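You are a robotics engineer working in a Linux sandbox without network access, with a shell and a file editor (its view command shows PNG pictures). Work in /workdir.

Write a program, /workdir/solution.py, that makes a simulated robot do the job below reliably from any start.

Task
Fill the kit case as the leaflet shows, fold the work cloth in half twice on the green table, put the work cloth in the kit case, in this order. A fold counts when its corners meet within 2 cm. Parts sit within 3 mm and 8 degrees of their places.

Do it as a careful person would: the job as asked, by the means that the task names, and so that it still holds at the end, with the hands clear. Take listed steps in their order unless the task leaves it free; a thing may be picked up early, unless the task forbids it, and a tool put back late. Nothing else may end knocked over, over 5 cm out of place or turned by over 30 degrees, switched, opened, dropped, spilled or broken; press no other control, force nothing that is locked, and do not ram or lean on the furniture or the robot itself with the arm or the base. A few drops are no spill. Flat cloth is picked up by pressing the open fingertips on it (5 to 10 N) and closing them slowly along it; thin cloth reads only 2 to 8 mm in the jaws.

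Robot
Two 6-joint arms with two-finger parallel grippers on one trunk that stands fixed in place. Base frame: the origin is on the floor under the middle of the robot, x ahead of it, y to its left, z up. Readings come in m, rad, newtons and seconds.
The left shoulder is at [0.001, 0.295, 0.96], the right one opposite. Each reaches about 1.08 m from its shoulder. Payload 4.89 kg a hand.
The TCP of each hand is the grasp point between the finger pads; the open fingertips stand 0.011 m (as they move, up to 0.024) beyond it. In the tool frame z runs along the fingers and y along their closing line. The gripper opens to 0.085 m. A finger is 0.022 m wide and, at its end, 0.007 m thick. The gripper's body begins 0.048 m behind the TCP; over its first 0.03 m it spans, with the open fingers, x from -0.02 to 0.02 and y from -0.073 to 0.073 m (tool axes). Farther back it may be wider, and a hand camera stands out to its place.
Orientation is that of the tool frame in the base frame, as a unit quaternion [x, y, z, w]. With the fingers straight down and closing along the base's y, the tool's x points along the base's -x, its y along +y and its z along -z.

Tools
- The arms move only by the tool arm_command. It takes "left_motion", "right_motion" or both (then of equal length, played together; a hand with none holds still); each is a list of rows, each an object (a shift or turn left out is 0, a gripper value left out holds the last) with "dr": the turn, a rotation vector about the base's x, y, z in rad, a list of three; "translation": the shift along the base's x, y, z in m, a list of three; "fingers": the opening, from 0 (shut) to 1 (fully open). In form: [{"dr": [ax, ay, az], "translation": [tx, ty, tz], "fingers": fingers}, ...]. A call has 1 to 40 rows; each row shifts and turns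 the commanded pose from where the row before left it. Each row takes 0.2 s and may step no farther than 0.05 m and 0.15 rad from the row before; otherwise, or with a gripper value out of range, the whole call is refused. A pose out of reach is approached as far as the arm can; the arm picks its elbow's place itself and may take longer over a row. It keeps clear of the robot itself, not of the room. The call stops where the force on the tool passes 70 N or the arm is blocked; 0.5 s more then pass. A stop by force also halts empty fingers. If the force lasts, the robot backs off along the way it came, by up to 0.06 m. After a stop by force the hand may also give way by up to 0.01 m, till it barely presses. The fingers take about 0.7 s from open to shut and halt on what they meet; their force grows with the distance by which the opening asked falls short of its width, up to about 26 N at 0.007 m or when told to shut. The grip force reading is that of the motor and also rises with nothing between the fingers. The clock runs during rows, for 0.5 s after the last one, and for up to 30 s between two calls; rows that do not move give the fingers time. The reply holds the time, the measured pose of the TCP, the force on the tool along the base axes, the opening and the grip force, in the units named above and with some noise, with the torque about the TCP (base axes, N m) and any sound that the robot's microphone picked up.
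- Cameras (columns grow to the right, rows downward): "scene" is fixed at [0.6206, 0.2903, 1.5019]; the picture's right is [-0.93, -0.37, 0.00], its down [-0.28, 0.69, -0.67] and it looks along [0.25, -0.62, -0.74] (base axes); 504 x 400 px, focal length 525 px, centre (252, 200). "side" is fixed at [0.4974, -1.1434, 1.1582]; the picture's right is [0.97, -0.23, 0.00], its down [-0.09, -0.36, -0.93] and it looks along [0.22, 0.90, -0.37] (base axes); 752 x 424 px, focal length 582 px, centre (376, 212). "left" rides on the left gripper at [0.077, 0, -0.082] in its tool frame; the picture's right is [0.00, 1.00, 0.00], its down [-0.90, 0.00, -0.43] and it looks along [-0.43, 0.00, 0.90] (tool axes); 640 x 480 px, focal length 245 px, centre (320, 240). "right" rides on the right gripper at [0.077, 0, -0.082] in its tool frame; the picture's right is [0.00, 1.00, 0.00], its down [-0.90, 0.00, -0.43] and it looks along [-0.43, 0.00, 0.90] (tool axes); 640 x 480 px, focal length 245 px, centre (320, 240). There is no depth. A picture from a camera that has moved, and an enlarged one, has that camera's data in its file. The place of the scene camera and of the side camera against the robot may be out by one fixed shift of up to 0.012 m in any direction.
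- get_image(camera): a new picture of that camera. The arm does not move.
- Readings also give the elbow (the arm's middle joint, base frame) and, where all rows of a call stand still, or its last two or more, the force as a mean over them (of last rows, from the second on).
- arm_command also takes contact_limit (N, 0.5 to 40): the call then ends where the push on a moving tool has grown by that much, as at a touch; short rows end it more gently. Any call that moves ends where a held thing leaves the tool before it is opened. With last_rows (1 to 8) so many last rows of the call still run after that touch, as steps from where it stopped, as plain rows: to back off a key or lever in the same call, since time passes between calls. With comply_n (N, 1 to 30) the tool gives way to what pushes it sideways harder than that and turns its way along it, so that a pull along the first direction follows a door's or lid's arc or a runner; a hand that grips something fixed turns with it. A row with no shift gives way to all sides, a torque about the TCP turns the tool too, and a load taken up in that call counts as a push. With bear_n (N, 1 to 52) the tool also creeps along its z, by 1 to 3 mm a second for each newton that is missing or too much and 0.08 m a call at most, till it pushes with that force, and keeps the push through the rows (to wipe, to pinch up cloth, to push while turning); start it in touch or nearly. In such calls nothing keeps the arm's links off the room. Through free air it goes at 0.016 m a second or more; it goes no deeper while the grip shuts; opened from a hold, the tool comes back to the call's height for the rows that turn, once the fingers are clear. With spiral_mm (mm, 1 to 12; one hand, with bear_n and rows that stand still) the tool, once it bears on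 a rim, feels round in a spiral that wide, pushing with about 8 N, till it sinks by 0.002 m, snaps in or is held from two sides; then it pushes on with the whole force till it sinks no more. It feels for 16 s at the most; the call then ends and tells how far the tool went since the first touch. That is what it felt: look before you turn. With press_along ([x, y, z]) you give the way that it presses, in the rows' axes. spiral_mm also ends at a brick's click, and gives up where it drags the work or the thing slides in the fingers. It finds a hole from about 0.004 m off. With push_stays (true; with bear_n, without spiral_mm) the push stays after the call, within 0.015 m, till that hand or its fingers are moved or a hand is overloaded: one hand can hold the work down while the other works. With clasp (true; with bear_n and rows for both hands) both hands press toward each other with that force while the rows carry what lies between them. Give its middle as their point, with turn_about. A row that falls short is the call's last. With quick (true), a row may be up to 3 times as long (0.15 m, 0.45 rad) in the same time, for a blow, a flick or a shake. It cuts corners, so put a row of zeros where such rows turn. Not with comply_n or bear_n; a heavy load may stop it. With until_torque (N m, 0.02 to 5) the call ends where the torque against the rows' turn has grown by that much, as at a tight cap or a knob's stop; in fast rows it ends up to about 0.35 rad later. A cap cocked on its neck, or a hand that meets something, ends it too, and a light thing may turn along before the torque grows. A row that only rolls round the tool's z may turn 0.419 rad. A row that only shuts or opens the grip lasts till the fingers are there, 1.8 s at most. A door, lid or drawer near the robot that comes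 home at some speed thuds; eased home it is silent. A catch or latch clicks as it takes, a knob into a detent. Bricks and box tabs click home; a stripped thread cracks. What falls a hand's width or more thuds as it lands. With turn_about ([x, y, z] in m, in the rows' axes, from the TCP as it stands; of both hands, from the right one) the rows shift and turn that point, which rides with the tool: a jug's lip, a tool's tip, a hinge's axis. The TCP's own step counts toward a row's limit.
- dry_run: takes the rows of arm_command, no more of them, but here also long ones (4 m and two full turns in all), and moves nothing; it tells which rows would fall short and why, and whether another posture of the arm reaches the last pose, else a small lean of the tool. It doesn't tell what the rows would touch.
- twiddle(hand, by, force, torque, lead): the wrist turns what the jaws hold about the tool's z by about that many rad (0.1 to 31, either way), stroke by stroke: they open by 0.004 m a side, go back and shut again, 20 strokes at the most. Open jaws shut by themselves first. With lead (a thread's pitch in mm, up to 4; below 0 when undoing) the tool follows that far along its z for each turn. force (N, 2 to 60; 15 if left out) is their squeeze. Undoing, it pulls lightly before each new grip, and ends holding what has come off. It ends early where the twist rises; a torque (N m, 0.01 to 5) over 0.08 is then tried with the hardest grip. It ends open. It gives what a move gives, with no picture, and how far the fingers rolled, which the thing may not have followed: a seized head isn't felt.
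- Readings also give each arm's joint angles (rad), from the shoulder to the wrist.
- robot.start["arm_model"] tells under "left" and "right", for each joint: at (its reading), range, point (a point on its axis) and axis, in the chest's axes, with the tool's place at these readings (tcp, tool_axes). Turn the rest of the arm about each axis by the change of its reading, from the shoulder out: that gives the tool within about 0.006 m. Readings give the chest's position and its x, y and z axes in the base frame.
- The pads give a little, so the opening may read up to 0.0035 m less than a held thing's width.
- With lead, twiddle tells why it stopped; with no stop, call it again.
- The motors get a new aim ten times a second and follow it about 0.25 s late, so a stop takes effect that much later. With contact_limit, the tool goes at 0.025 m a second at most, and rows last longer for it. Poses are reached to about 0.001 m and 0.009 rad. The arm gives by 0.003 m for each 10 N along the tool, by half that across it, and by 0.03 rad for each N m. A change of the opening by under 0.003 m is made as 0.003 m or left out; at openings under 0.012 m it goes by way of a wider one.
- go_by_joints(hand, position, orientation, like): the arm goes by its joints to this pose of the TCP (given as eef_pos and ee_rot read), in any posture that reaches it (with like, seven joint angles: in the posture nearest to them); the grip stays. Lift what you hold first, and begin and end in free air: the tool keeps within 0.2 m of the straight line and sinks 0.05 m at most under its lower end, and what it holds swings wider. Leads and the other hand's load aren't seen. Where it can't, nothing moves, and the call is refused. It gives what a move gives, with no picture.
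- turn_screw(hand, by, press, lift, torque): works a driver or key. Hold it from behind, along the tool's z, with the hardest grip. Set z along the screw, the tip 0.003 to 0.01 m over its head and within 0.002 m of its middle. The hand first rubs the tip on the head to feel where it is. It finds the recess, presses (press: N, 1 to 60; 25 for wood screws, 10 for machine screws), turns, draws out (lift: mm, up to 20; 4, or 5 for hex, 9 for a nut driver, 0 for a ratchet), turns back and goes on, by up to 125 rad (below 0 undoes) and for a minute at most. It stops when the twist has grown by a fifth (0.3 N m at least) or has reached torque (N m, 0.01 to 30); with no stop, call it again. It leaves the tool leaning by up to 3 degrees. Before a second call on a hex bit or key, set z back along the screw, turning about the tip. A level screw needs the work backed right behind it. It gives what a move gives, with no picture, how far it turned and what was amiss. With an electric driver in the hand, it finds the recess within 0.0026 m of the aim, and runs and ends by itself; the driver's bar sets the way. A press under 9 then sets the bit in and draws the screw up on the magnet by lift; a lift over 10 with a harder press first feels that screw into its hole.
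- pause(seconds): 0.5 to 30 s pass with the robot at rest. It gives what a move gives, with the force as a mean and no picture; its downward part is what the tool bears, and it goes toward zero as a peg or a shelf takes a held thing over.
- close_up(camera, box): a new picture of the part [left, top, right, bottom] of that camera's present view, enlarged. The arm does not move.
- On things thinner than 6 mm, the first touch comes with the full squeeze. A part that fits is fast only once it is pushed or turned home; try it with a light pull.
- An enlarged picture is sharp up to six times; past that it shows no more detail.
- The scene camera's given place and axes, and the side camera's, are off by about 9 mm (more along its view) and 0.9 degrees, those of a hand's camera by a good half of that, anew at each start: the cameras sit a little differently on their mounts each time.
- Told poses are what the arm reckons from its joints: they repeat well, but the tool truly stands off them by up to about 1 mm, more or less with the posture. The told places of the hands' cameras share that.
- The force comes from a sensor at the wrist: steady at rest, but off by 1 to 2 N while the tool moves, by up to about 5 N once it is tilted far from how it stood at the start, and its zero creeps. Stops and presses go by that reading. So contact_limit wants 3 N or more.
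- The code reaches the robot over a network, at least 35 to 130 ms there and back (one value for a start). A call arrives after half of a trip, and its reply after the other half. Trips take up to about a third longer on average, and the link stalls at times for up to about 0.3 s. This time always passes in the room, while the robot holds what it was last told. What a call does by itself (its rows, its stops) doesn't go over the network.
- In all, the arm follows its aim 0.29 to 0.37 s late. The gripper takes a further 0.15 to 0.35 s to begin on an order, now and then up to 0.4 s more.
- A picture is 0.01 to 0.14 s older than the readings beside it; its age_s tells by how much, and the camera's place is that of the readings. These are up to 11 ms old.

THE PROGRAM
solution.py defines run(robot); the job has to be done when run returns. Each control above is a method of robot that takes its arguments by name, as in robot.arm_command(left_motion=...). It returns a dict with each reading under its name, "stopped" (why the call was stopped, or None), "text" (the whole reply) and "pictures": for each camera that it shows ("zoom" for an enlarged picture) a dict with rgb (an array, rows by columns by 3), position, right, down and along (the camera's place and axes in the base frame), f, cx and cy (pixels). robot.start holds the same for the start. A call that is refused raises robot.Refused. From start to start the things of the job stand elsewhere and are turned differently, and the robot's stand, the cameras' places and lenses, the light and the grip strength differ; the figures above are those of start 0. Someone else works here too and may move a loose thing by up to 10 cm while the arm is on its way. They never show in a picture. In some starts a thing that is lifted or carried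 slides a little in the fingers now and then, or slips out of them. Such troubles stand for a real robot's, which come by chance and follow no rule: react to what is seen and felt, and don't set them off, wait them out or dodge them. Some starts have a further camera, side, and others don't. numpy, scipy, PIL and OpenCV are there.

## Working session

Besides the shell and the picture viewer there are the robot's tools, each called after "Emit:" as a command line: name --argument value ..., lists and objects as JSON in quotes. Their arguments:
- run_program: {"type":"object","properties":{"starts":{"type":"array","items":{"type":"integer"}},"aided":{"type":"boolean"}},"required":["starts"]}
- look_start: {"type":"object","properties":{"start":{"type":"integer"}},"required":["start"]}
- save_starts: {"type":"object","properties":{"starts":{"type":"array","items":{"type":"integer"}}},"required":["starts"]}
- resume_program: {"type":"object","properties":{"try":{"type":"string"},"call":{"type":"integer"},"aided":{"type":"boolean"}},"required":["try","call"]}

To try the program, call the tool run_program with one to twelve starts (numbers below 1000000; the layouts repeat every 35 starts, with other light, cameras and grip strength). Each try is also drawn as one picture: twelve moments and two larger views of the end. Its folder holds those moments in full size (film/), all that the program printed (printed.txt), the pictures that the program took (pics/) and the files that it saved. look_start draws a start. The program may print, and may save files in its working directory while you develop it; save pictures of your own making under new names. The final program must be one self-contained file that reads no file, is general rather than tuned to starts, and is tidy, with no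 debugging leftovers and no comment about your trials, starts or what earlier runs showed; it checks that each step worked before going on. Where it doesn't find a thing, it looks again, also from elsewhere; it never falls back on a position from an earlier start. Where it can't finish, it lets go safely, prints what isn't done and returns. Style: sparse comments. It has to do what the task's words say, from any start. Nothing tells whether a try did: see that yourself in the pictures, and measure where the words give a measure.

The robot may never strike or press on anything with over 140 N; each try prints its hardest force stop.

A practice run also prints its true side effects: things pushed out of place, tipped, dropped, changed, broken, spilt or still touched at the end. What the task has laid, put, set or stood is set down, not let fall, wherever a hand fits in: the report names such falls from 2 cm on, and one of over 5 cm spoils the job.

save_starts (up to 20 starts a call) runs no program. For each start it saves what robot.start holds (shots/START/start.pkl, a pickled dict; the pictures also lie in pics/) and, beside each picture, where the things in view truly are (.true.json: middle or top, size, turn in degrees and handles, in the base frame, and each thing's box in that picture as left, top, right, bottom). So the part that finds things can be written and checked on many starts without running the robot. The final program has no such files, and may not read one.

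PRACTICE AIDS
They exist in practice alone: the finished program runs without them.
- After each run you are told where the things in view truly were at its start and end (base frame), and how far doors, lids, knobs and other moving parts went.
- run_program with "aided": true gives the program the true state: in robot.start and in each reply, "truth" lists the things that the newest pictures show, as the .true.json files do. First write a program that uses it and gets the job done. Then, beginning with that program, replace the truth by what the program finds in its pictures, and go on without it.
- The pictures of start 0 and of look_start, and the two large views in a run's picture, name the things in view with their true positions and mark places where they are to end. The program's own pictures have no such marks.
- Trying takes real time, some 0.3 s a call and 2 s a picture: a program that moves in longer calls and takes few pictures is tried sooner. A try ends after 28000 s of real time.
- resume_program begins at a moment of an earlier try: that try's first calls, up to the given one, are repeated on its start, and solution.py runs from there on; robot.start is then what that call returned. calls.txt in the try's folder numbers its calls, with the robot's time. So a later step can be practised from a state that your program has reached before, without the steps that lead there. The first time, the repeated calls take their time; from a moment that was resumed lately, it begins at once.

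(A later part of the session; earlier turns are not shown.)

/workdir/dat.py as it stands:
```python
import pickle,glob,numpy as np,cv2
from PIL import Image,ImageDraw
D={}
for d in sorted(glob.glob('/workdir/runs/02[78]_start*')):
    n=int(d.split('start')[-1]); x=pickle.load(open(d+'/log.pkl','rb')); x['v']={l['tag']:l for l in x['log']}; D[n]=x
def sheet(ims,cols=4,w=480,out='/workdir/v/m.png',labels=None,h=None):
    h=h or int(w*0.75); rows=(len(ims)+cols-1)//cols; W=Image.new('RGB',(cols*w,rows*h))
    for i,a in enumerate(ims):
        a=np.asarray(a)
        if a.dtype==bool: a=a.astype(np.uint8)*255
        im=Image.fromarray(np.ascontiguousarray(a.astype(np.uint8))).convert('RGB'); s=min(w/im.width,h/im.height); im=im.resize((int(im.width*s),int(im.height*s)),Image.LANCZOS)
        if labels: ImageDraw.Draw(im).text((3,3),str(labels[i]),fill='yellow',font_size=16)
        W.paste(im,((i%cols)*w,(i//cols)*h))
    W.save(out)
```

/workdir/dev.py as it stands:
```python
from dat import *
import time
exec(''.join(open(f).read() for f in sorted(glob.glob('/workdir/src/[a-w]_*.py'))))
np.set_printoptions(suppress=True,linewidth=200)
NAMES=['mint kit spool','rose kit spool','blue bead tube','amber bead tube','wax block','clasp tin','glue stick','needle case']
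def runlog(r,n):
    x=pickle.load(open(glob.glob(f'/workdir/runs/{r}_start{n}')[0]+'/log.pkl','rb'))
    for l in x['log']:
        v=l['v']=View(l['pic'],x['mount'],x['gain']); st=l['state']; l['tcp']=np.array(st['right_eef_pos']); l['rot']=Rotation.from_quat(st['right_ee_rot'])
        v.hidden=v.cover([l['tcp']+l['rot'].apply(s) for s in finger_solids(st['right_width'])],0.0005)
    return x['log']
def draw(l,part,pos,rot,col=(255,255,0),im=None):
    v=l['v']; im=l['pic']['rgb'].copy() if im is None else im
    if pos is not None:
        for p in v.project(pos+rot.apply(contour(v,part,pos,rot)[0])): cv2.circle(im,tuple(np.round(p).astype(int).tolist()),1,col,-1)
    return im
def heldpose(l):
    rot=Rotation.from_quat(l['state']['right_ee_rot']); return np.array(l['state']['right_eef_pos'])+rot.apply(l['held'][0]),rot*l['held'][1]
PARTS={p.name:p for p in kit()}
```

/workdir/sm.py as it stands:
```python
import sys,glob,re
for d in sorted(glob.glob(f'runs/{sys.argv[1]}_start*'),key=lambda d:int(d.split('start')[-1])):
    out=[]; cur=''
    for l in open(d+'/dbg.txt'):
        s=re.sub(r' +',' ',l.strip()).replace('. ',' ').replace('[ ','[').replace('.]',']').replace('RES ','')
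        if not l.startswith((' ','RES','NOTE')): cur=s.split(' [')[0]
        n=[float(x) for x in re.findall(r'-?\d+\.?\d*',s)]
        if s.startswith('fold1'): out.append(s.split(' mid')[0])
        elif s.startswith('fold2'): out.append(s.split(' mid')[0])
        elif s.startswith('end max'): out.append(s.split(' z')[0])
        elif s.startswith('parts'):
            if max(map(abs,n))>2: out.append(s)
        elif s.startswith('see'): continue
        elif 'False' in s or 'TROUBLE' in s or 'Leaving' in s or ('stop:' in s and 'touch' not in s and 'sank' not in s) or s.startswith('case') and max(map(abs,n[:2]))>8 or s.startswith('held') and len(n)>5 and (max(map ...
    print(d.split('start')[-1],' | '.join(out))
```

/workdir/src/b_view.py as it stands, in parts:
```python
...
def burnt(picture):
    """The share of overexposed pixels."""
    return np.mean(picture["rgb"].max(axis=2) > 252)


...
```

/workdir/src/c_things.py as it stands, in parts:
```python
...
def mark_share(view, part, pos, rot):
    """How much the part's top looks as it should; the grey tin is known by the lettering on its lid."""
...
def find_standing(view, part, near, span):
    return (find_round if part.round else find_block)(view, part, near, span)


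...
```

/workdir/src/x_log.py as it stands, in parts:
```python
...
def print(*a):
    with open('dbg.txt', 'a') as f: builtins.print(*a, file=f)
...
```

Emit:
run_program --starts '[200,201,202,203,204,205,206,207,208,209,210,211]' --aided true

```text
start 200: the program ran to its end; ended at 327 s after 233 calls; force stops 0; side effects: none; picture: runs/059_start200/film.png
truly, at the start (base frame, m): kit case middle [0.756, -0.147, 0.755], turned -95.0 degrees; amber bead tube middle [0.801, 0.017, 0.772], turned -90.0 degrees; rose kit spool middle [0.737, 0.017, 0.766], turned -90.0 degrees; mint kit spool middle [0.801, 0.083, 0.766], turned -90.0 degrees; blue bead tube middle [0.737, 0.083, 0.772], turned -90.0 degrees; clasp tin middle [0.665, 0.018, 0.759], turned -90.0 degrees; needle case middle [0.859, 0.017, 0.77], turned -90.0 degrees; glue stick middle [0.859, 0.083, 0.775], turned -90.0 degrees; wax block middle [0.665, 0.085, 0.76], turned 0.0 degrees; work cloth middle [0.803, -0.431, 0.741], its own corners [[0.652, -0.314, 0.741], [0.684, -0.573, 0.741], [0.945, -0.544, 0.741], [0.913, -0.286, 0.741]], 100% lying open; green table top [0.9, 0.005, 0.74], turned -90.0 degrees; kit case top [0.82, -0.153, 0.746], turned -95.0 degrees; goods tray middle [0.755, 0.05, 0.746], turned -90.0 degrees; teal t-shirt middle [0.757, 0.367, 0.762], its own corners (two of the hem, then the upper outer ends) [[0.706, 0.36, 0.745], [0.725, 0.369, 0.742], [0.795, 0.31, 0.741], [0.673, 0.445, 0.741]], the middle of its top edge [0.805, 0.411, 0.742], 23% lying open; calculator middle [0.45, -0.73, 0.81], turned 174.0 degrees; rubber stamp middle [0.48, -0.85, 0.839], turned -172.0 degrees
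truly, at the end (base frame, m): kit case middle [0.76, -0.146, 0.755], turned -96.0 degrees; amber bead tube middle [0.706, -0.068, 0.774], turned -96.0 degrees; rose kit spool middle [0.702, -0.115, 0.768], turned -96.0 degrees; mint kit spool middle [0.697, -0.165, 0.768], turned -95.0 degrees; blue bead tube middle [0.692, -0.211, 0.774], turned -96.0 degrees; clasp tin middle [0.665, 0.018, 0.759], turned -90.0 degrees; needle case middle [0.64, -0.115, 0.772], turned -94.0 degrees; glue stick middle [0.636, -0.152, 0.777], turned -95.0 degrees; wax block middle [0.632, -0.2, 0.762], turned -96.0 degrees; work cloth middle [0.803, -0.431, 0.741], its own corners [[0.652, -0.314, 0.741], [0.684, -0.573, 0.741], [0.945, -0.544, 0.741], [0.913, -0.286, 0.741]], 100% lying open; green table top [0.9, 0.005, 0.74], turned -90.0 degrees; kit case top [0.824, -0.153, 0.746], turned -96.0 degrees; goods tray middle [0.755, 0.05, 0.746], turned -90.0 degrees; kit leaflet middle [1.06, -0.028, 0.873], turned -84.0 degrees; teal t-shirt middle [0.757, 0.367, 0.762], its own corners (two of the hem, then the upper outer ends) [[0.706, 0.36, 0.745], [0.725, 0.369, 0.742], [0.795, 0.31, 0.741], [0.673, 0.445, 0.741]], the middle of its top edge [0.805, 0.411, 0.742], 23% lying open
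TROUBLE the kit case could not be filled

start 201: the program ran to its end; ended at 453 s after 303 calls; force stops 0; side effects: none; picture: runs/059_start201/film.png
truly, at the start (base frame, m): kit case middle [0.771, -0.155, 0.755], turned -87.0 degrees; amber bead tube middle [0.794, 0.01, 0.772], turned -91.0 degrees; rose kit spool middle [0.73, 0.011, 0.766], turned -91.0 degrees; mint kit spool middle [0.795, 0.076, 0.766], turned -91.0 degrees; blue bead tube middle [0.731, 0.077, 0.772], turned -91.0 degrees; clasp tin middle [0.658, 0.013, 0.759], turned -91.0 degrees; needle case middle [0.852, 0.009, 0.77], turned -91.0 degrees; glue stick middle [0.853, 0.075, 0.775], turned -91.0 degrees; wax block middle [0.659, 0.08, 0.76], turned -1.0 degrees; work cloth middle [0.778, -0.444, 0.741], its own corners [[0.653, -0.299, 0.741], [0.634, -0.559, 0.741], [0.895, -0.582, 0.741], [0.915, -0.323, 0.741]], 100% lying open; green table top [0.9, 0.005, 0.74], turned -90.0 degrees; kit case top [0.835, -0.151, 0.746], turned -87.0 degrees; goods tray middle [0.749, 0.044, 0.746], turned -91.0 degrees; teal t-shirt middle [0.757, 0.367, 0.762], its own corners (two of the hem, then the upper outer ends) [[0.706, 0.36, 0.745], [0.725, 0.369, 0.742], [0.795, 0.31, 0.741], [0.673, 0.445, 0.741]], the middle of its top edge [0.805, 0.411, 0.742], 23% lying open
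truly, at the end (base frame, m): kit case middle [0.768, -0.148, 0.755], turned -88.0 degrees; amber bead tube middle [0.702, -0.078, 0.774], turned -88.0 degrees; rose kit spool middle [0.705, -0.124, 0.768], turned -85.0 degrees; mint kit spool middle [0.707, -0.176, 0.768], turned -86.0 degrees; blue bead tube middle [0.709, -0.222, 0.774], turned -88.0 degrees; clasp tin middle [0.643, -0.085, 0.761], turned -87.0 degrees; needle case middle [0.644, -0.135, 0.772], turned -88.0 degrees; glue stick middle [0.646, -0.171, 0.777], turned -88.0 degrees; wax block middle [0.648, -0.221, 0.762], turned -88.0 degrees; work cloth middle [0.829, -0.144, 0.752], its own corners [[0.766, -0.205, 0.747], [0.769, -0.206, 0.752], [0.769, -0.21, 0.75], [0.772, -0.205, 0.749]], 26% lying open; green table top [0.9, 0.005, 0.74], turned -90.0 degrees; kit case top [0.832, -0.145, 0.746], turned -88.0 degrees; kit leaflet middle [1.08, -0.179, 0.873], turned -83.0 degrees; goods tray middle [0.749, 0.044, 0.746], turned -91.0 degrees; teal t-shirt middle [0.757, 0.367, 0.762], its own corners (two of the hem, then the upper outer ends) [[0.706, 0.36, 0.745], [0.725, 0.369, 0.742], [0.795, 0.31, 0.741], [0.673, 0.445, 0.741]], the middle of its top edge [0.805, 0.411, 0.742], 23% lying open

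start 202: the program ran to its end; ended at 425 s after 281 calls; force stops 0; side effects: none; picture: runs/059_start202/film.png
truly, at the start (base frame, m): kit case middle [0.772, -0.192, 0.755], turned -88.0 degrees; amber bead tube middle [0.801, -0.033, 0.772], turned -90.0 degrees; rose kit spool middle [0.737, -0.033, 0.766], turned -90.0 degrees; mint kit spool middle [0.801, 0.033, 0.766], turned -90.0 degrees; blue bead tube middle [0.737, 0.033, 0.772], turned -90.0 degrees; clasp tin middle [0.665, -0.032, 0.759], turned -90.0 degrees; needle case middle [0.859, -0.033, 0.77], turned -90.0 degrees; glue stick middle [0.859, 0.033, 0.775], turned -90.0 degrees; wax block middle [0.665, 0.035, 0.76], turned 0.0 degrees; work cloth middle [0.792, -0.481, 0.741], its own corners [[0.689, -0.32, 0.741], [0.633, -0.574, 0.741], [0.888, -0.635, 0.741], [0.945, -0.381, 0.741]], 100% lying open; green table top [0.9, -0.045, 0.74], turned -90.0 degrees; kit case top [0.836, -0.19, 0.746], turned -88.0 degrees; goods tray middle [0.755, 0.0, 0.746], turned -90.0 degrees; teal t-shirt middle [0.758, 0.317, 0.762], its own corners (two of the hem, then the upper outer ends) [[0.706, 0.31, 0.745], [0.725, 0.318, 0.742], [0.795, 0.259, 0.741], [0.673, 0.395, 0.741]], the middle of its top edge [0.805, 0.361, 0.742], 23% lying open; calculator middle [0.45, -0.78, 0.81], turned 174.0 degrees
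truly, at the end (base frame, m): kit case middle [0.741, -0.193, 0.755], turned -88.0 degrees; amber bead tube middle [0.676, -0.125, 0.774], turned -87.0 degrees; rose kit spool middle [0.678, -0.169, 0.768], turned -87.0 degrees; mint kit spool middle [0.68, -0.221, 0.768], turned -87.0 degrees; blue bead tube middle [0.682, -0.267, 0.774], turned -88.0 degrees; clasp tin middle [0.616, -0.13, 0.761], turned -88.0 degrees; needle case middle [0.618, -0.18, 0.772], turned -87.0 degrees; glue stick middle [0.619, -0.216, 0.777], turned -88.0 degrees; wax block middle [0.621, -0.265, 0.762], turned -87.0 degrees; work cloth middle [0.804, -0.186, 0.751], its own corners [[0.743, -0.252, 0.747], [0.746, -0.25, 0.752], [0.745, -0.254, 0.75], [0.75, -0.251, 0.749]], 27% lying open; green table top [0.9, -0.045, 0.74], turned -90.0 degrees; kit case top [0.805, -0.191, 0.746], turned -88.0 degrees; goods tray middle [0.755, 0.0, 0.746], turned -90.0 degrees; kit leaflet middle [1.091, -0.107, 0.873], turned -97.0 degrees; teal t-shirt middle [0.758, 0.317, 0.762], its own corners (two of the hem, then the upper outer ends) [[0.706, 0.31, 0.745], [0.725, 0.318, 0.742], [0.795, 0.259, 0.741], [0.673, 0.395, 0.741]], the middle of its top edge [0.805, 0.361, 0.742], 23% lying open

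start 203: the program ran to its end; ended at 454 s after 283 calls; force stops 0; side effects: none; picture: runs/059_start203/film.png
truly, at the start (base frame, m): kit case middle [0.789, -0.205, 0.755], turned -90.0 degrees; amber bead tube middle [0.778, -0.032, 0.772], turned -85.0 degrees; rose kit spool middle [0.714, -0.037, 0.766], turned -85.0 degrees; mint kit spool middle [0.773, 0.033, 0.766], turned -85.0 degrees; blue bead tube middle [0.709, 0.028, 0.772], turned -85.0 degrees; clasp tin middle [0.642, -0.042, 0.759], turned -85.0 degrees; needle case middle [0.836, -0.028, 0.77], turned -85.0 degrees; glue stick middle [0.83, 0.038, 0.775], turned -85.0 degrees; wax block middle [0.637, 0.025, 0.76], turned 5.0 degrees; work cloth middle [0.784, -0.49, 0.741], its own corners [[0.67, -0.337, 0.741], [0.632, -0.594, 0.741], [0.891, -0.636, 0.741], [0.929, -0.379, 0.741]], 100% lying open; green table top [0.9, -0.045, 0.74], turned -90.0 degrees; kit case top [0.853, -0.205, 0.746], turned -90.0 degrees; goods tray middle [0.729, -0.003, 0.746], turned -85.0 degrees; teal t-shirt middle [0.757, 0.317, 0.762], its own corners (two of the hem, then the upper outer ends) [[0.706, 0.31, 0.745], [0.725, 0.319, 0.742], [0.795, 0.26, 0.741], [0.673, 0.395, 0.741]], the middle of its top edge [0.805, 0.361, 0.742], 23% lying open
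truly, at the end (base frame, m): kit case middle [0.79, -0.201, 0.755], turned -90.0 degrees; amber bead tube middle [0.729, -0.128, 0.774], turned -91.0 degrees; rose kit spool middle [0.729, -0.175, 0.768], turned -90.0 degrees; mint kit spool middle [0.729, -0.227, 0.768], turned -90.0 degrees; blue bead tube middle [0.728, -0.272, 0.774], turned -90.0 degrees; clasp tin middle [0.668, -0.133, 0.761], turned -90.0 degrees; needle case middle [0.668, -0.182, 0.772], turned -90.0 degrees; glue stick middle [0.667, -0.218, 0.777], turned -90.0 degrees; wax block middle [0.667, -0.268, 0.762], turned -90.0 degrees; work cloth middle [0.855, -0.201, 0.752], its own corners [[0.791, -0.263, 0.747], [0.792, -0.258, 0.752], [0.79, -0.264, 0.75], [0.796, -0.263, 0.749]], 27% lying open; green table top [0.9, -0.045, 0.74], turned -90.0 degrees; kit case top [0.854, -0.201, 0.746], turned -90.0 degrees; kit leaflet middle [1.092, -0.233, 0.873], turned -87.0 degrees; goods tray middle [0.729, -0.003, 0.746], turned -85.0 degrees; teal t-shirt middle [0.757, 0.317, 0.762], its own corners (two of the hem, then the upper outer ends) [[0.706, 0.31, 0.745], [0.725, 0.319, 0.742], [0.795, 0.26, 0.741], [0.673, 0.395, 0.741]], the middle of its top edge [0.805, 0.361, 0.742], 23% lying open

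start 204: the program ran to its end; ended at 484 s after 307 calls; force stops 0; side effects: none; picture: runs/059_start204/film.png
truly, at the start (base frame, m): kit case middle [0.76, -0.301, 0.755], turned -93.0 degrees; amber bead tube middle [0.82, -0.13, 0.772], turned -88.0 degrees; rose kit spool middle [0.756, -0.133, 0.766], turned -88.0 degrees; mint kit spool middle [0.818, -0.064, 0.766], turned -88.0 degrees; blue bead tube middle [0.754, -0.067, 0.772], turned -88.0 degrees; clasp tin middle [0.684, -0.134, 0.759], turned -88.0 degrees; needle case middle [0.878, -0.128, 0.77], turned -88.0 degrees; glue stick middle [0.876, -0.062, 0.775], turned -88.0 degrees; wax block middle [0.682, -0.067, 0.76], turned 2.0 degrees; work cloth middle [0.806, -0.573, 0.741], its own corners [[0.673, -0.436, 0.741], [0.669, -0.697, 0.741], [0.931, -0.705, 0.741], [0.936, -0.445, 0.741]], 100% lying open; green table top [0.9, -0.145, 0.74], turned -90.0 degrees; kit case top [0.824, -0.304, 0.746], turned -93.0 degrees; teal t-shirt middle [0.757, 0.217, 0.762], its own corners (two of the hem, then the upper outer ends) [[0.706, 0.21, 0.745], [0.725, 0.219, 0.742], [0.795, 0.16, 0.741], [0.673, 0.295, 0.741]], the middle of its top edge [0.805, 0.261, 0.742], 23% lying open; goods tray middle [0.773, -0.099, 0.746], turned -88.0 degrees
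truly, at the end (base frame, m): kit case middle [0.764, -0.298, 0.755], turned -94.0 degrees; amber bead tube middle [0.707, -0.222, 0.774], turned -94.0 degrees; rose kit spool middle [0.704, -0.269, 0.768], turned -94.0 degrees; mint kit spool middle [0.701, -0.32, 0.768], turned -94.0 degrees; blue bead tube middle [0.698, -0.366, 0.774], turned -93.0 degrees; clasp tin middle [0.646, -0.223, 0.761], turned -94.0 degrees; needle case middle [0.643, -0.272, 0.772], turned -93.0 degrees; glue stick middle [0.641, -0.308, 0.777], turned -94.0 degrees; wax block middle [0.638, -0.356, 0.762], turned -94.0 degrees; work cloth middle [0.831, -0.298, 0.751], its own corners [[0.765, -0.356, 0.747], [0.771, -0.344, 0.752], [0.763, -0.357, 0.751], [0.763, -0.363, 0.749]], 28% lying open; green table top [0.9, -0.145, 0.74], turned -90.0 degrees; kit case top [0.828, -0.302, 0.746], turned -94.0 degrees; kit leaflet middle [1.089, -0.324, 0.873], turned -89.0 degrees; goods tray middle [0.773, -0.099, 0.746], turned -88.0 degrees; teal t-shirt middle [0.757, 0.217, 0.762], its own corners (two of the hem, then the upper outer ends) [[0.706, 0.21, 0.745], [0.725, 0.219, 0.742], [0.795, 0.16, 0.741], [0.673, 0.295, 0.741]], the middle of its top edge [0.805, 0.261, 0.742], 23% lying open

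start 205: the program ran to its end; ended at 458 s after 294 calls; force stops 0; side effects: none; picture: runs/059_start205/film.png
truly, at the start (base frame, m): kit case middle [0.777, -0.261, 0.755], turned -92.0 degrees; amber bead tube middle [0.833, -0.086, 0.772], turned -90.0 degrees; rose kit spool middle [0.769, -0.086, 0.766], turned -90.0 degrees; mint kit spool middle [0.834, -0.02, 0.766], turned -90.0 degrees; blue bead tube middle [0.77, -0.02, 0.772], turned -90.0 degrees; clasp tin middle [0.697, -0.085, 0.759], turned -90.0 degrees; needle case middle [0.891, -0.086, 0.77], turned -90.0 degrees; glue stick middle [0.892, -0.02, 0.775], turned -90.0 degrees; wax block middle [0.698, -0.018, 0.76], turned 0.0 degrees; work cloth middle [0.813, -0.521, 0.741], its own corners [[0.694, -0.372, 0.741], [0.664, -0.63, 0.741], [0.925, -0.664, 0.741], [0.955, -0.406, 0.741]], 100% lying open; green table top [0.9, -0.095, 0.74], turned -90.0 degrees; kit case top [0.841, -0.263, 0.746], turned -92.0 degrees; teal t-shirt middle [0.757, 0.267, 0.762], its own corners (two of the hem, then the upper outer ends) [[0.706, 0.26, 0.745], [0.725, 0.268, 0.742], [0.795, 0.209, 0.741], [0.673, 0.345, 0.741]], the middle of its top edge [0.805, 0.311, 0.742], 23% lying open; goods tray middle [0.788, -0.053, 0.746], turned -90.0 degrees; calculator middle [0.45, -0.83, 0.81], turned 174.0 degrees
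truly, at the end (base frame, m): kit case middle [0.779, -0.26, 0.755], turned -92.0 degrees; amber bead tube middle [0.719, -0.185, 0.774], turned -92.0 degrees; rose kit spool middle [0.718, -0.231, 0.768], turned -92.0 degrees; mint kit spool middle [0.716, -0.283, 0.768], turned -92.0 degrees; blue bead tube middle [0.715, -0.329, 0.774], turned -92.0 degrees; clasp tin middle [0.658, -0.187, 0.761], turned -92.0 degrees; needle case middle [0.657, -0.238, 0.772], turned -92.0 degrees; glue stick middle [0.656, -0.274, 0.777], turned -92.0 degrees; wax block middle [0.654, -0.323, 0.762], turned -92.0 degrees; work cloth middle [0.846, -0.254, 0.751], its own corners [[0.782, -0.318, 0.747], [0.784, -0.308, 0.752], [0.781, -0.314, 0.751], [0.785, -0.319, 0.748]], 27% lying open; green table top [0.9, -0.095, 0.74], turned -90.0 degrees; kit case top [0.843, -0.262, 0.746], turned -92.0 degrees; kit leaflet middle [1.068, -0.232, 0.873], turned -91.0 degrees; goods tray middle [0.788, -0.053, 0.746], turned -90.0 degrees; teal t-shirt middle [0.757, 0.267, 0.762], its own corners (two of the hem, then the upper outer ends) [[0.706, 0.26, 0.745], [0.725, 0.268, 0.742], [0.795, 0.209, 0.741], [0.673, 0.345, 0.741]], the middle of its top edge [0.805, 0.311, 0.742], 23% lying open

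start 206: the program ran to its end; ended at 468 s after 292 calls; force stops 0; side effects: none; picture: runs/059_start206/film.png
truly, at the start (base frame, m): kit case middle [0.788, -0.238, 0.755], turned -90.0 degrees; amber bead tube middle [0.818, -0.082, 0.772], turned -93.0 degrees; rose kit spool middle [0.754, -0.079, 0.766], turned -93.0 degrees; mint kit spool middle [0.821, -0.016, 0.766], turned -93.0 degrees; blue bead tube middle [0.757, -0.013, 0.772], turned -93.0 degrees; clasp tin middle [0.682, -0.074, 0.759], turned -93.0 degrees; needle case middle [0.876, -0.085, 0.77], turned -93.0 degrees; glue stick middle [0.879, -0.019, 0.775], turned -93.0 degrees; wax block middle [0.685, -0.007, 0.76], turned -3.0 degrees; work cloth middle [0.793, -0.529, 0.741], its own corners [[0.634, -0.423, 0.741], [0.684, -0.679, 0.741], [0.942, -0.631, 0.741], [0.892, -0.376, 0.741]], 100% lying open; green table top [0.9, -0.095, 0.74], turned -90.0 degrees; kit case top [0.852, -0.238, 0.746], turned -90.0 degrees; goods tray middle [0.773, -0.047, 0.746], turned -93.0 degrees; teal t-shirt middle [0.757, 0.267, 0.762], its own corners (two of the hem, then the upper outer ends) [[0.706, 0.26, 0.745], [0.725, 0.269, 0.742], [0.795, 0.21, 0.741], [0.673, 0.345, 0.741]], the middle of its top edge [0.805, 0.311, 0.742], 23% lying open
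truly, at the end (base frame, m): kit case middle [0.792, -0.235, 0.755], turned -91.0 degrees; amber bead tube middle [0.731, -0.162, 0.774], turned -90.0 degrees; rose kit spool middle [0.73, -0.209, 0.768], turned -90.0 degrees; mint kit spool middle [0.73, -0.261, 0.768], turned -90.0 degrees; blue bead tube middle [0.73, -0.307, 0.774], turned -91.0 degrees; clasp tin middle [0.67, -0.166, 0.761], turned -90.0 degrees; needle case middle [0.669, -0.216, 0.772], turned -90.0 degrees; glue stick middle [0.669, -0.252, 0.777], turned -90.0 degrees; wax block middle [0.669, -0.301, 0.762], turned -91.0 degrees; work cloth middle [0.857, -0.233, 0.751], its own corners [[0.793, -0.294, 0.747], [0.79, -0.29, 0.752], [0.791, -0.292, 0.751], [0.8, -0.296, 0.749]], 26% lying open; green table top [0.9, -0.095, 0.74], turned -90.0 degrees; kit case top [0.856, -0.236, 0.746], turned -91.0 degrees; kit leaflet middle [1.103, -0.163, 0.873], turned -87.0 degrees; goods tray middle [0.773, -0.047, 0.746], turned -93.0 degrees; teal t-shirt middle [0.757, 0.267, 0.762], its own corners (two of the hem, then the upper outer ends) [[0.706, 0.26, 0.745], [0.725, 0.269, 0.742], [0.795, 0.21, 0.741], [0.673, 0.345, 0.741]], the middle of its top edge [0.805, 0.311, 0.742], 23% lying open

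start 207: the program ran to its end; ended at 436 s after 285 calls; force stops 0; side effects: none; picture: runs/059_start207/film.png
truly, at the start (base frame, m): kit case middle [0.785, -0.151, 0.755], turned -93.0 degrees; amber bead tube middle [0.799, 0.02, 0.772], turned -90.0 degrees; rose kit spool middle [0.735, 0.02, 0.766], turned -90.0 degrees; mint kit spool middle [0.799, 0.086, 0.766], turned -90.0 degrees; blue bead tube middle [0.735, 0.086, 0.772], turned -90.0 degrees; clasp tin middle [0.663, 0.022, 0.759], turned -90.0 degrees; needle case middle [0.857, 0.02, 0.77], turned -90.0 degrees; glue stick middle [0.857, 0.086, 0.775], turned -90.0 degrees; wax block middle [0.663, 0.089, 0.76], turned 0.0 degrees; work cloth middle [0.793, -0.432, 0.741], its own corners [[0.634, -0.325, 0.741], [0.683, -0.581, 0.741], [0.942, -0.535, 0.741], [0.893, -0.28, 0.741]], 100% lying open; green table top [0.9, 0.005, 0.74], turned -90.0 degrees; kit case top [0.848, -0.155, 0.746], turned -93.0 degrees; goods tray middle [0.753, 0.053, 0.746], turned -90.0 degrees; teal t-shirt middle [0.757, 0.367, 0.762], its own corners (two of the hem, then the upper outer ends) [[0.706, 0.36, 0.745], [0.725, 0.369, 0.742], [0.795, 0.31, 0.741], [0.673, 0.445, 0.741]], the middle of its top edge [0.805, 0.411, 0.742], 23% lying open
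truly, at the end (base frame, m): kit case middle [0.786, -0.148, 0.755], turned -93.0 degrees; amber bead tube middle [0.728, -0.073, 0.774], turned -93.0 degrees; rose kit spool middle [0.726, -0.119, 0.768], turned -93.0 degrees; mint kit spool middle [0.723, -0.171, 0.768], turned -93.0 degrees; blue bead tube middle [0.72, -0.217, 0.774], turned -93.0 degrees; clasp tin middle [0.667, -0.074, 0.761], turned -93.0 degrees; needle case middle [0.664, -0.124, 0.772], turned -93.0 degrees; glue stick middle [0.662, -0.16, 0.777], turned -93.0 degrees; wax block middle [0.66, -0.209, 0.762], turned -93.0 degrees; work cloth middle [0.853, -0.144, 0.751], its own corners [[0.786, -0.201, 0.747], [0.785, -0.201, 0.752], [0.786, -0.203, 0.751], [0.792, -0.203, 0.748]], 27% lying open; green table top [0.9, 0.005, 0.74], turned -90.0 degrees; kit case top [0.849, -0.152, 0.746], turned -93.0 degrees; kit leaflet middle [1.108, -0.166, 0.873], turned -89.0 degrees; goods tray middle [0.753, 0.053, 0.746], turned -90.0 degrees; teal t-shirt middle [0.757, 0.367, 0.762], its own corners (two of the hem, then the upper outer ends) [[0.706, 0.36, 0.745], [0.725, 0.369, 0.742], [0.795, 0.31, 0.741], [0.673, 0.445, 0.741]], the middle of its top edge [0.805, 0.411, 0.742], 23% lying open

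start 208: the program ran to its end; ended at 447 s after 290 calls; force stops 0; side effects: none; picture: runs/059_start208/film.png
truly, at the start (base frame, m): kit case middle [0.81, -0.209, 0.755], turned -99.0 degrees; amber bead tube middle [0.851, -0.033, 0.772], turned -90.0 degrees; rose kit spool middle [0.787, -0.033, 0.766], turned -90.0 degrees; mint kit spool middle [0.851, 0.033, 0.766], turned -90.0 degrees; blue bead tube middle [0.787, 0.033, 0.772], turned -90.0 degrees; clasp tin middle [0.715, -0.032, 0.759], turned -90.0 degrees; needle case middle [0.909, -0.033, 0.77], turned -90.0 degrees; glue stick middle [0.909, 0.033, 0.775], turned -90.0 degrees; wax block middle [0.715, 0.035, 0.76], turned 0.0 degrees; work cloth middle [0.777, -0.484, 0.741], its own corners [[0.654, -0.338, 0.741], [0.631, -0.598, 0.741], [0.893, -0.623, 0.741], [0.915, -0.364, 0.741]], 100% lying open; green table top [0.95, -0.045, 0.74], turned -90.0 degrees; kit case top [0.873, -0.219, 0.746], turned -99.0 degrees; goods tray middle [0.805, 0.0, 0.746], turned -90.0 degrees; teal t-shirt middle [0.808, 0.317, 0.762], its own corners (two of the hem, then the upper outer ends) [[0.756, 0.31, 0.745], [0.775, 0.318, 0.742], [0.845, 0.259, 0.741], [0.723, 0.395, 0.741]], the middle of its top edge [0.855, 0.361, 0.742], 23% lying open
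truly, at the end (base frame, m): kit case middle [0.806, -0.204, 0.755], turned -99.0 degrees; amber bead tube middle [0.756, -0.123, 0.774], turned -100.0 degrees; rose kit spool middle [0.748, -0.168, 0.768], turned -99.0 degrees; mint kit spool middle [0.74, -0.22, 0.768], turned -99.0 degrees; blue bead tube middle [0.732, -0.265, 0.774], turned -99.0 degrees; clasp tin middle [0.696, -0.117, 0.761], turned -100.0 degrees; needle case middle [0.688, -0.167, 0.772], turned -100.0 degrees; glue stick middle [0.682, -0.202, 0.777], turned -99.0 degrees; wax block middle [0.673, -0.251, 0.762], turned -99.0 degrees; work cloth middle [0.871, -0.209, 0.751], its own corners [[0.799, -0.262, 0.747], [0.802, -0.257, 0.752], [0.798, -0.262, 0.751], [0.803, -0.265, 0.748]], 27% lying open; green table top [0.95, -0.045, 0.74], turned -90.0 degrees; kit case top [0.869, -0.215, 0.746], turned -99.0 degrees; kit leaflet middle [1.123, -0.068, 0.873], turned -90.0 degrees; goods tray middle [0.805, 0.0, 0.746], turned -90.0 degrees

start 209: the program ran to its end; ended at 478 s after 294 calls; force stops 0; side effects: none; picture: runs/059_start209/film.png
truly, at the start (base frame, m): kit case middle [0.808, -0.263, 0.755], turned -94.0 degrees; amber bead tube middle [0.867, -0.084, 0.772], turned -90.0 degrees; rose kit spool middle [0.803, -0.083, 0.766], turned -90.0 degrees; mint kit spool middle [0.868, -0.018, 0.766], turned -90.0 degrees; blue bead tube middle [0.804, -0.017, 0.772], turned -90.0 degrees; clasp tin middle [0.731, -0.082, 0.759], turned -90.0 degrees; needle case middle [0.925, -0.084, 0.77], turned -90.0 degrees; glue stick middle [0.926, -0.018, 0.775], turned -90.0 degrees; wax block middle [0.732, -0.015, 0.76], turned 0.0 degrees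; work cloth middle [0.78, -0.554, 0.741], its own corners [[0.647, -0.418, 0.741], [0.643, -0.678, 0.741], [0.906, -0.685, 0.741], [0.91, -0.425, 0.741]], 100% lying open; green table top [0.95, -0.095, 0.74], turned -90.0 degrees; kit case top [0.872, -0.268, 0.746], turned -94.0 degrees; calculator middle [0.5, -0.83, 0.81], turned 174.0 degrees; goods tray middle [0.822, -0.05, 0.746], turned -90.0 degrees; teal t-shirt middle [0.807, 0.267, 0.762], its own corners (two of the hem, then the upper outer ends) [[0.756, 0.26, 0.745], [0.775, 0.269, 0.742], [0.845, 0.21, 0.741], [0.723, 0.345, 0.741]], the middle of its top edge [0.855, 0.311, 0.742], 23% lying open; order card middle [0.32, -0.82, 0.8], turned 176.0 degrees
truly, at the end (base frame, m): kit case middle [0.803, -0.26, 0.755], turned -93.0 degrees; amber bead tube middle [0.746, -0.184, 0.774], turned -94.0 degrees; rose kit spool middle [0.743, -0.23, 0.768], turned -94.0 degrees; mint kit spool middle [0.74, -0.282, 0.768], turned -94.0 degrees; blue bead tube middle [0.738, -0.328, 0.774], turned -94.0 degrees; clasp tin middle [0.685, -0.184, 0.761], turned -94.0 degrees; needle case middle [0.682, -0.235, 0.772], turned -93.0 degrees; glue stick middle [0.68, -0.271, 0.777], turned -93.0 degrees; wax block middle [0.677, -0.319, 0.762], turned -94.0 degrees; work cloth middle [0.868, -0.263, 0.751], its own corners [[0.799, -0.321, 0.747], [0.801, -0.319, 0.752], [0.802, -0.322, 0.75], [0.806, -0.322, 0.749]], 27% lying open; green table top [0.95, -0.095, 0.74], turned -90.0 degrees; kit case top [0.867, -0.264, 0.746], turned -93.0 degrees; kit leaflet middle [1.095, -0.187, 0.873], turned -89.0 degrees; goods tray middle [0.822, -0.05, 0.746], turned -90.0 degrees

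start 210: the program ran to its end; ended at 518 s after 303 calls; force stops 0; side effects: none; picture: runs/059_start210/film.png
truly, at the start (base frame, m): kit case middle [0.79, -0.303, 0.755], turned -85.0 degrees; amber bead tube middle [0.814, -0.135, 0.772], turned -90.0 degrees; rose kit spool middle [0.75, -0.135, 0.766], turned -90.0 degrees; mint kit spool middle [0.815, -0.069, 0.766], turned -90.0 degrees; blue bead tube middle [0.751, -0.069, 0.772], turned -90.0 degrees; clasp tin middle [0.678, -0.133, 0.759], turned -90.0 degrees; needle case middle [0.872, -0.135, 0.77], turned -90.0 degrees; glue stick middle [0.873, -0.069, 0.775], turned -90.0 degrees; wax block middle [0.679, -0.066, 0.76], turned 0.0 degrees; work cloth middle [0.831, -0.6, 0.741], its own corners [[0.685, -0.477, 0.741], [0.706, -0.736, 0.741], [0.968, -0.719, 0.741], [0.947, -0.46, 0.741]], 100% lying open; green table top [0.9, -0.145, 0.74], turned -90.0 degrees; kit case top [0.854, -0.297, 0.746], turned -85.0 degrees; teal t-shirt middle [0.757, 0.217, 0.762], its own corners (two of the hem, then the upper outer ends) [[0.706, 0.21, 0.745], [0.725, 0.219, 0.742], [0.795, 0.16, 0.741], [0.673, 0.295, 0.741]], the middle of its top edge [0.805, 0.261, 0.742], 23% lying open; goods tray middle [0.769, -0.102, 0.746], turned -90.0 degrees
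truly, at the end (base frame, m): kit case middle [0.789, -0.298, 0.755], turned -85.0 degrees; amber bead tube middle [0.721, -0.231, 0.774], turned -84.0 degrees; rose kit spool middle [0.725, -0.277, 0.768], turned -85.0 degrees; mint kit spool middle [0.729, -0.329, 0.768], turned -85.0 degrees; blue bead tube middle [0.733, -0.374, 0.774], turned -85.0 degrees; clasp tin middle [0.661, -0.24, 0.761], turned -85.0 degrees; needle case middle [0.665, -0.29, 0.772], turned -84.0 degrees; glue stick middle [0.668, -0.325, 0.777], turned -85.0 degrees; wax block middle [0.672, -0.375, 0.762], turned -85.0 degrees; work cloth middle [0.851, -0.301, 0.753], its own corners [[0.793, -0.372, 0.747], [0.803, -0.366, 0.752], [0.805, -0.374, 0.75], [0.804, -0.376, 0.748]], 27% lying open; green table top [0.9, -0.145, 0.74], turned -90.0 degrees; kit case top [0.852, -0.292, 0.746], turned -85.0 degrees; kit leaflet middle [1.09, -0.18, 0.873], turned -91.0 degrees; goods tray middle [0.769, -0.102, 0.746], turned -90.0 degrees; teal t-shirt middle [0.757, 0.217, 0.762], its own corners (two of the hem, then the upper outer ends) [[0.706, 0.21, 0.745], [0.725, 0.219, 0.742], [0.795, 0.16, 0.741], [0.673, 0.295, 0.741]], the middle of its top edge [0.805, 0.261, 0.742], 23% lying open

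start 211: the program ran to its end; ended at 449 s after 295 calls; force stops 0; side effects: none; picture: runs/059_start211/film.png
truly, at the start (base frame, m): kit case middle [0.78, -0.268, 0.755], turned -96.0 degrees; amber bead tube middle [0.797, -0.079, 0.772], turned -85.0 degrees; rose kit spool middle [0.733, -0.084, 0.766], turned -85.0 degrees; mint kit spool middle [0.791, -0.013, 0.766], turned -85.0 degrees; blue bead tube middle [0.728, -0.018, 0.772], turned -85.0 degrees; clasp tin middle [0.661, -0.089, 0.759], turned -85.0 degrees; needle case middle [0.855, -0.074, 0.77], turned -85.0 degrees; glue stick middle [0.849, -0.008, 0.775], turned -85.0 degrees; wax block middle [0.656, -0.022, 0.76], turned 5.0 degrees; work cloth middle [0.752, -0.542, 0.741], its own corners [[0.64, -0.387, 0.741], [0.598, -0.644, 0.741], [0.857, -0.69, 0.741], [0.898, -0.433, 0.741]], 100% lying open; green table top [0.9, -0.095, 0.74], turned -90.0 degrees; kit case top [0.844, -0.275, 0.746], turned -96.0 degrees; goods tray middle [0.748, -0.05, 0.746], turned -85.0 degrees; teal t-shirt middle [0.757, 0.267, 0.762], its own corners (two of the hem, then the upper outer ends) [[0.706, 0.26, 0.745], [0.725, 0.269, 0.742], [0.795, 0.21, 0.741], [0.673, 0.345, 0.741]], the middle of its top edge [0.805, 0.311, 0.742], 23% lying open
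truly, at the end (base frame, m): kit case middle [0.78, -0.265, 0.755], turned -97.0 degrees; amber bead tube middle [0.728, -0.186, 0.774], turned -96.0 degrees; rose kit spool middle [0.722, -0.232, 0.768], turned -96.0 degrees; mint kit spool middle [0.716, -0.283, 0.768], turned -97.0 degrees; blue bead tube middle [0.711, -0.329, 0.774], turned -97.0 degrees; clasp tin middle [0.667, -0.184, 0.761], turned -97.0 degrees; needle case middle [0.66, -0.232, 0.772], turned -88.0 degrees; glue stick middle [0.657, -0.268, 0.777], turned -97.0 degrees; wax block middle [0.651, -0.317, 0.762], turned -97.0 degrees; work cloth middle [0.847, -0.271, 0.751], its own corners [[0.775, -0.325, 0.747], [0.78, -0.318, 0.752], [0.777, -0.326, 0.75], [0.78, -0.325, 0.749]], 27% lying open; green table top [0.9, -0.095, 0.74], turned -90.0 degrees; kit case top [0.844, -0.272, 0.746], turned -97.0 degrees; kit leaflet middle [1.122, -0.22, 0.873], turned -90.0 degrees; goods tray middle [0.748, -0.05, 0.746], turned -85.0 degrees; teal t-shirt middle [0.757, 0.267, 0.762], its own corners (two of the hem, then the upper outer ends) [[0.706, 0.26, 0.745], [0.725, 0.269, 0.742], [0.795, 0.21, 0.741], [0.673, 0.345, 0.741]], the middle of its top edge [0.805, 0.311, 0.742], 23% lying open
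```

```bash
cd /workdir; python3 sm.py 059
```

```text
200 <clasp tin: spot 0.03 False [186.2 78.7 0 ] tilt 0> | <clasp tin: spot 0.13 False [186.2 78.7 0 ] tilt 0> | <clasp tin: spot 0.2 False [186.2 78.7 0 ] tilt 0> | <clasp tin: spot 0.25 False [186.2 78.7 0 ] tilt 0> | <Leaving the clasp tin for later: the clasp tin was not found.: Leaving the clasp tin for later: the clasp tin was not found.> | <clasp tin: spot 0.03 False [186.2 78.7 0 ] tilt 0> | <clasp tin: spot 0.13 False [186.2 78.7 0 ] tilt 0> | <clasp tin: spot 0.2 False [186.2 78.7 0 ] tilt 0> | <clasp tin: spot 0.25 False [186.2 78.7 0 ] tilt 0> | <Leaving the clasp tin for later: the clasp tin was not found.: Leaving the clasp tin for later: the clasp tin was not found.> | <clasp tin: spot 0.03 False [186.2 78.7 0 ] tilt 0> | <clasp tin: spot 0.13 False [186.2 78.7 0 ] tilt 0> | <clasp tin: spot 0.2 False [186.2 78.7 0 ] tilt 0> | <clasp tin: spot 0.25 False [186.2 78.7 0 ] tilt 0> | <Leaving the clasp tin for later: the clasp tin was not found.: Leaving the clasp tin for later: the clasp tin was not found.> | <TROUBLE the kit case could not be filled: TROUBLE the kit case could not be filled> | end max 372.0 centre [4 -279] | parts [(1, 0), (1, 0), (1, 0), (0, 0), (1, 0), (85, -2), (0, 0), (0, 0)]
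201 <mint spool: spot 0.03 False [27 41.5 0 ] tilt 0> | <wax block: sits False [0.7 -0.8 0 ] 0.82 [-1.1 2.2 0 ] tilt 0> | fold1 L [-5 -1] R [1 -0] | fold2 [6 2] max 9.0 | end max 7.0 centre [-0 -0]
202 fold1 L [-5 -1] R [1 -0] | fold2 [6 -0] max 9.0 | end max 7.0 centre [2 4]
203 fold1 L [-4 -1] R [2 -1] | fold2 [5 -1] max 9.0 | end max 7.0 centre [3 -0]
204 fold1 L [2 5] R [8 -22] | fold2 [-3 5] max 15.0 | end max 21.0 centre [5 5]
205 fold1 L [-2 0] R [3 -0] | fold2 [-3 -1] max 8.0 | end max 12.0 centre [5 8]
206 fold1 L [-7 1] R [1 1] | fold2 [-1 -4] max 9.0 | end max 12.0 centre [2 4]
207 fold1 L [-5 -1] R [-2 -1] | fold2 [-2 -2] max 7.0 | end max 8.0 centre [6 9]
208 fold1 L [-4 1] R [3 1] | fold2 [0 0] max 7.0 | end max 9.0 centre [5 6]
209 fold1 L [-6 0] R [1 -0] | fold2 [2 0] max 7.0 | end max 7.0 centre [3 1]
210 <needle case: spot 0.03 False [-1 -2 0] tilt 0> | fold1 L [-4 -1] R [3 -0] | fold2 [-1 4] max 10.0 | end max 13.0 centre [1 -7]
211 fold1 L [-5 -1] R [2 -1] | fold2 [1 1] max 7.0 | end max 10.0 centre [5 2]
```

```bash
cd /workdir; cat > t37.py <<'E'
from dev import *
L=runlog('059',200)
tin=PARTS['clasp tin']
ims=[]
for i,l in enumerate(L):
    if i==7 or l['tag']=='pick clasp tin' and len(ims)<6:
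        t=l['T']['clasp tin']; c=np.array(t['centre'])
        s,pos,rot=find_standing(l['v'],tin,c,0.17); s2,pos2,rot2=find_standing(l['v'],tin,c,0.03)
        print(i,l['n'],l['tag'],round(s,2),pos,round(s2,2),pos2,c,burnt(l['pic']), pos2 is not None and mark_share(l['v'],tin,pos2,rot2))
        ims.append(cv2.resize(draw(l,tin,pos2,rot2,(255,0,0),draw(l,tin,pos,rot)),(640,480)))
from PIL import Image
Image.fromarray(np.vstack([np.hstack(ims[:2]),np.hstack(ims[2:4])])).save('v/m.png')
E
python3 t37.py; sed -n '/first_fold/,$p' runs/059_start204/dbg.txt | cut -c1-220
```

```text
7 24  0.0 [0.665859   0.01673142 0.744     ] 0.0 [0.665859   0.01673142 0.744     ] [0.665 0.018 0.759] 0.06802408854166667 0.002632078199527887
35 145 pick clasp tin 0.0 None 0.0 None [0.665 0.018 0.759] 0.0 False
36 148 pick clasp tin 0.0 None 0.0 None [0.665 0.018 0.759] 0.10330078125 False
37 151 pick clasp tin 0.0 None 0.0 None [0.665 0.018 0.759] 0.0004947916666666667 False
38 154 pick clasp tin 0.0 None 0.0 None [0.665 0.018 0.759] 3.2552083333333335e-06 False
50 206 pick clasp tin 0.0 None 0.0 None [0.665 0.018 0.759] 0.0 False
first_fold [222]
   stance [ 0.599 -0.53 ] -4 lean 35 0 0.107 edges [ 0.566 -0.749]
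   [226] stop: touch [0.2 0.6 2.4] 
   see [231] [ 0.645 -0.535] -2.4 size [157.1 258.6] area 413 False pred [46.5 -4.2] 1.5
   truth pairs [192, 197, 258, 260, 316, 332] [[-92, 139, -91], [-81, -119, -102], [81, -129, 1], [82, 131, 1]]
   follow True [ 0.595 -0.53 ] -3.6
   truth pairs [192, 197, 258, 260, 316, 332] [[-45, 135, -91], [-28, -122, -102], [134, -129, 1], [130, 131, 1]]
   follow True [ 0.595 -0.53 ] -3.6
   truth pairs [192, 197, 258, 260, 316, 332] [[-45, 135, -91], [-27, -122, -102], [134, -129, 1], [130, 131, 1]]
NOTE hands [[3.9, 92.7], [-1.4, -103.0]] bias 2.5 0.102
   [240] stop: touch [-0.1 -0.1  0.5] 
   [241] stop: touch [ 0.2 -0.2  1.6] 
   pinch [242] True [(1.6, 6.8, 6.3), (2.0, 7.6, 1.8)]
   see [251] [ 0.62  -0.536] 87.3 size [257.8 108.2] area 282 False pred [ 8.  -4.8] 1.0
   truth pairs [6, 23, 232, 237, 253, 258] [[124, -59, 1], [-107, -43, 1], [-129, -51, 1], [129, -61, 3]]
RES fold1 L [2. 5.] R [  8. -22.] mid [48.  4.] size [258. 108.] 282
   [255] stop: touch [-0.1  0.1  2.5] 
   see [261] [ 0.756 -0.579] 88.2 size [257.1 125.9] area 334 True pred [-10.5  -0.5] -1.8
   truth pairs [8, 20, 230, 237, 247, 254] [[124, -62, 1], [-106, -58, 1], [-123, -68, 1], [131, -63, 3]]
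second_fold [261]
NOTE berth 0.22 10
   [265] stop: touch [-0.1  0.   2.8] 
   see [271] [ 0.784 -0.633] 89.1 size [230.5 124.5] area 298 False pred [-1.8 15.3] -0.9
   truth pairs [7, 14, 238, 244, 248, 254] [[112, -61, 1], [-126, -58, -3], [-136, -67, -7], [118, -63, 3]]
   follow True [ 0.785 -0.647] 89.4
   truth pairs [7, 14, 238, 244, 248, 254] [[126, -61, 1], [-112, -57, -3], [-122, -66, -7], [132, -63, 3]]
   pinch scoop [276] True 2.4 [-0.2 -2.8  3.1]
   see [282] [ 0.785 -0.577] 90.7 size [125.  135.4] area 170 True pred [-0.2  5. ] 1.3
   truth pairs [1, 5, 6, 12, 14, 15] [[56, -64, 1], [50, -54, 6], [61, -64, 4], [61, -65, 3]]
RES fold2 [-3.  5.] max 15.0 mid [  6. -62.] moved [ 0. -0.] size [125. 135.] 170
stow [282]
   [286] stop: touch [ 0.3 -0.2  1.7] 
   see [292] [ 0.757 -0.704] -91.0 size [ 89.5 134.5] area 128 False pred [ 0.8 14.7] -1.0
   truth pairs [3, 5, 6, 15, 17, 19] [[68, -60, -11], [64, -53, 2], [73, -62, -9], [72, -63, -12]]
   follow True [ 0.758 -0.721] -91.4
   truth pairs [3, 5, 6, 15, 17, 19] [[52, -61, -11], [47, -54, 2], [57, -62, -9], [56, -63, -12]]
   pinch scoop [297] True 4.0 [-0.3 -1.7  4.4]
   case True [-2.5  0.9] -0.01
   case True [-0.4  0.4] -0.05
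RES bay True [ 3.  -0.3] [136.1 121. ]
RES end max 21.0 centre [5. 5.] z 5.0 [1. 6. 5. 3.]
RES parts [(0, 0), (1, 0), (1, 0), (0, 0), (1, 0), (1, 0), (1, 0), (0, 0)]
```

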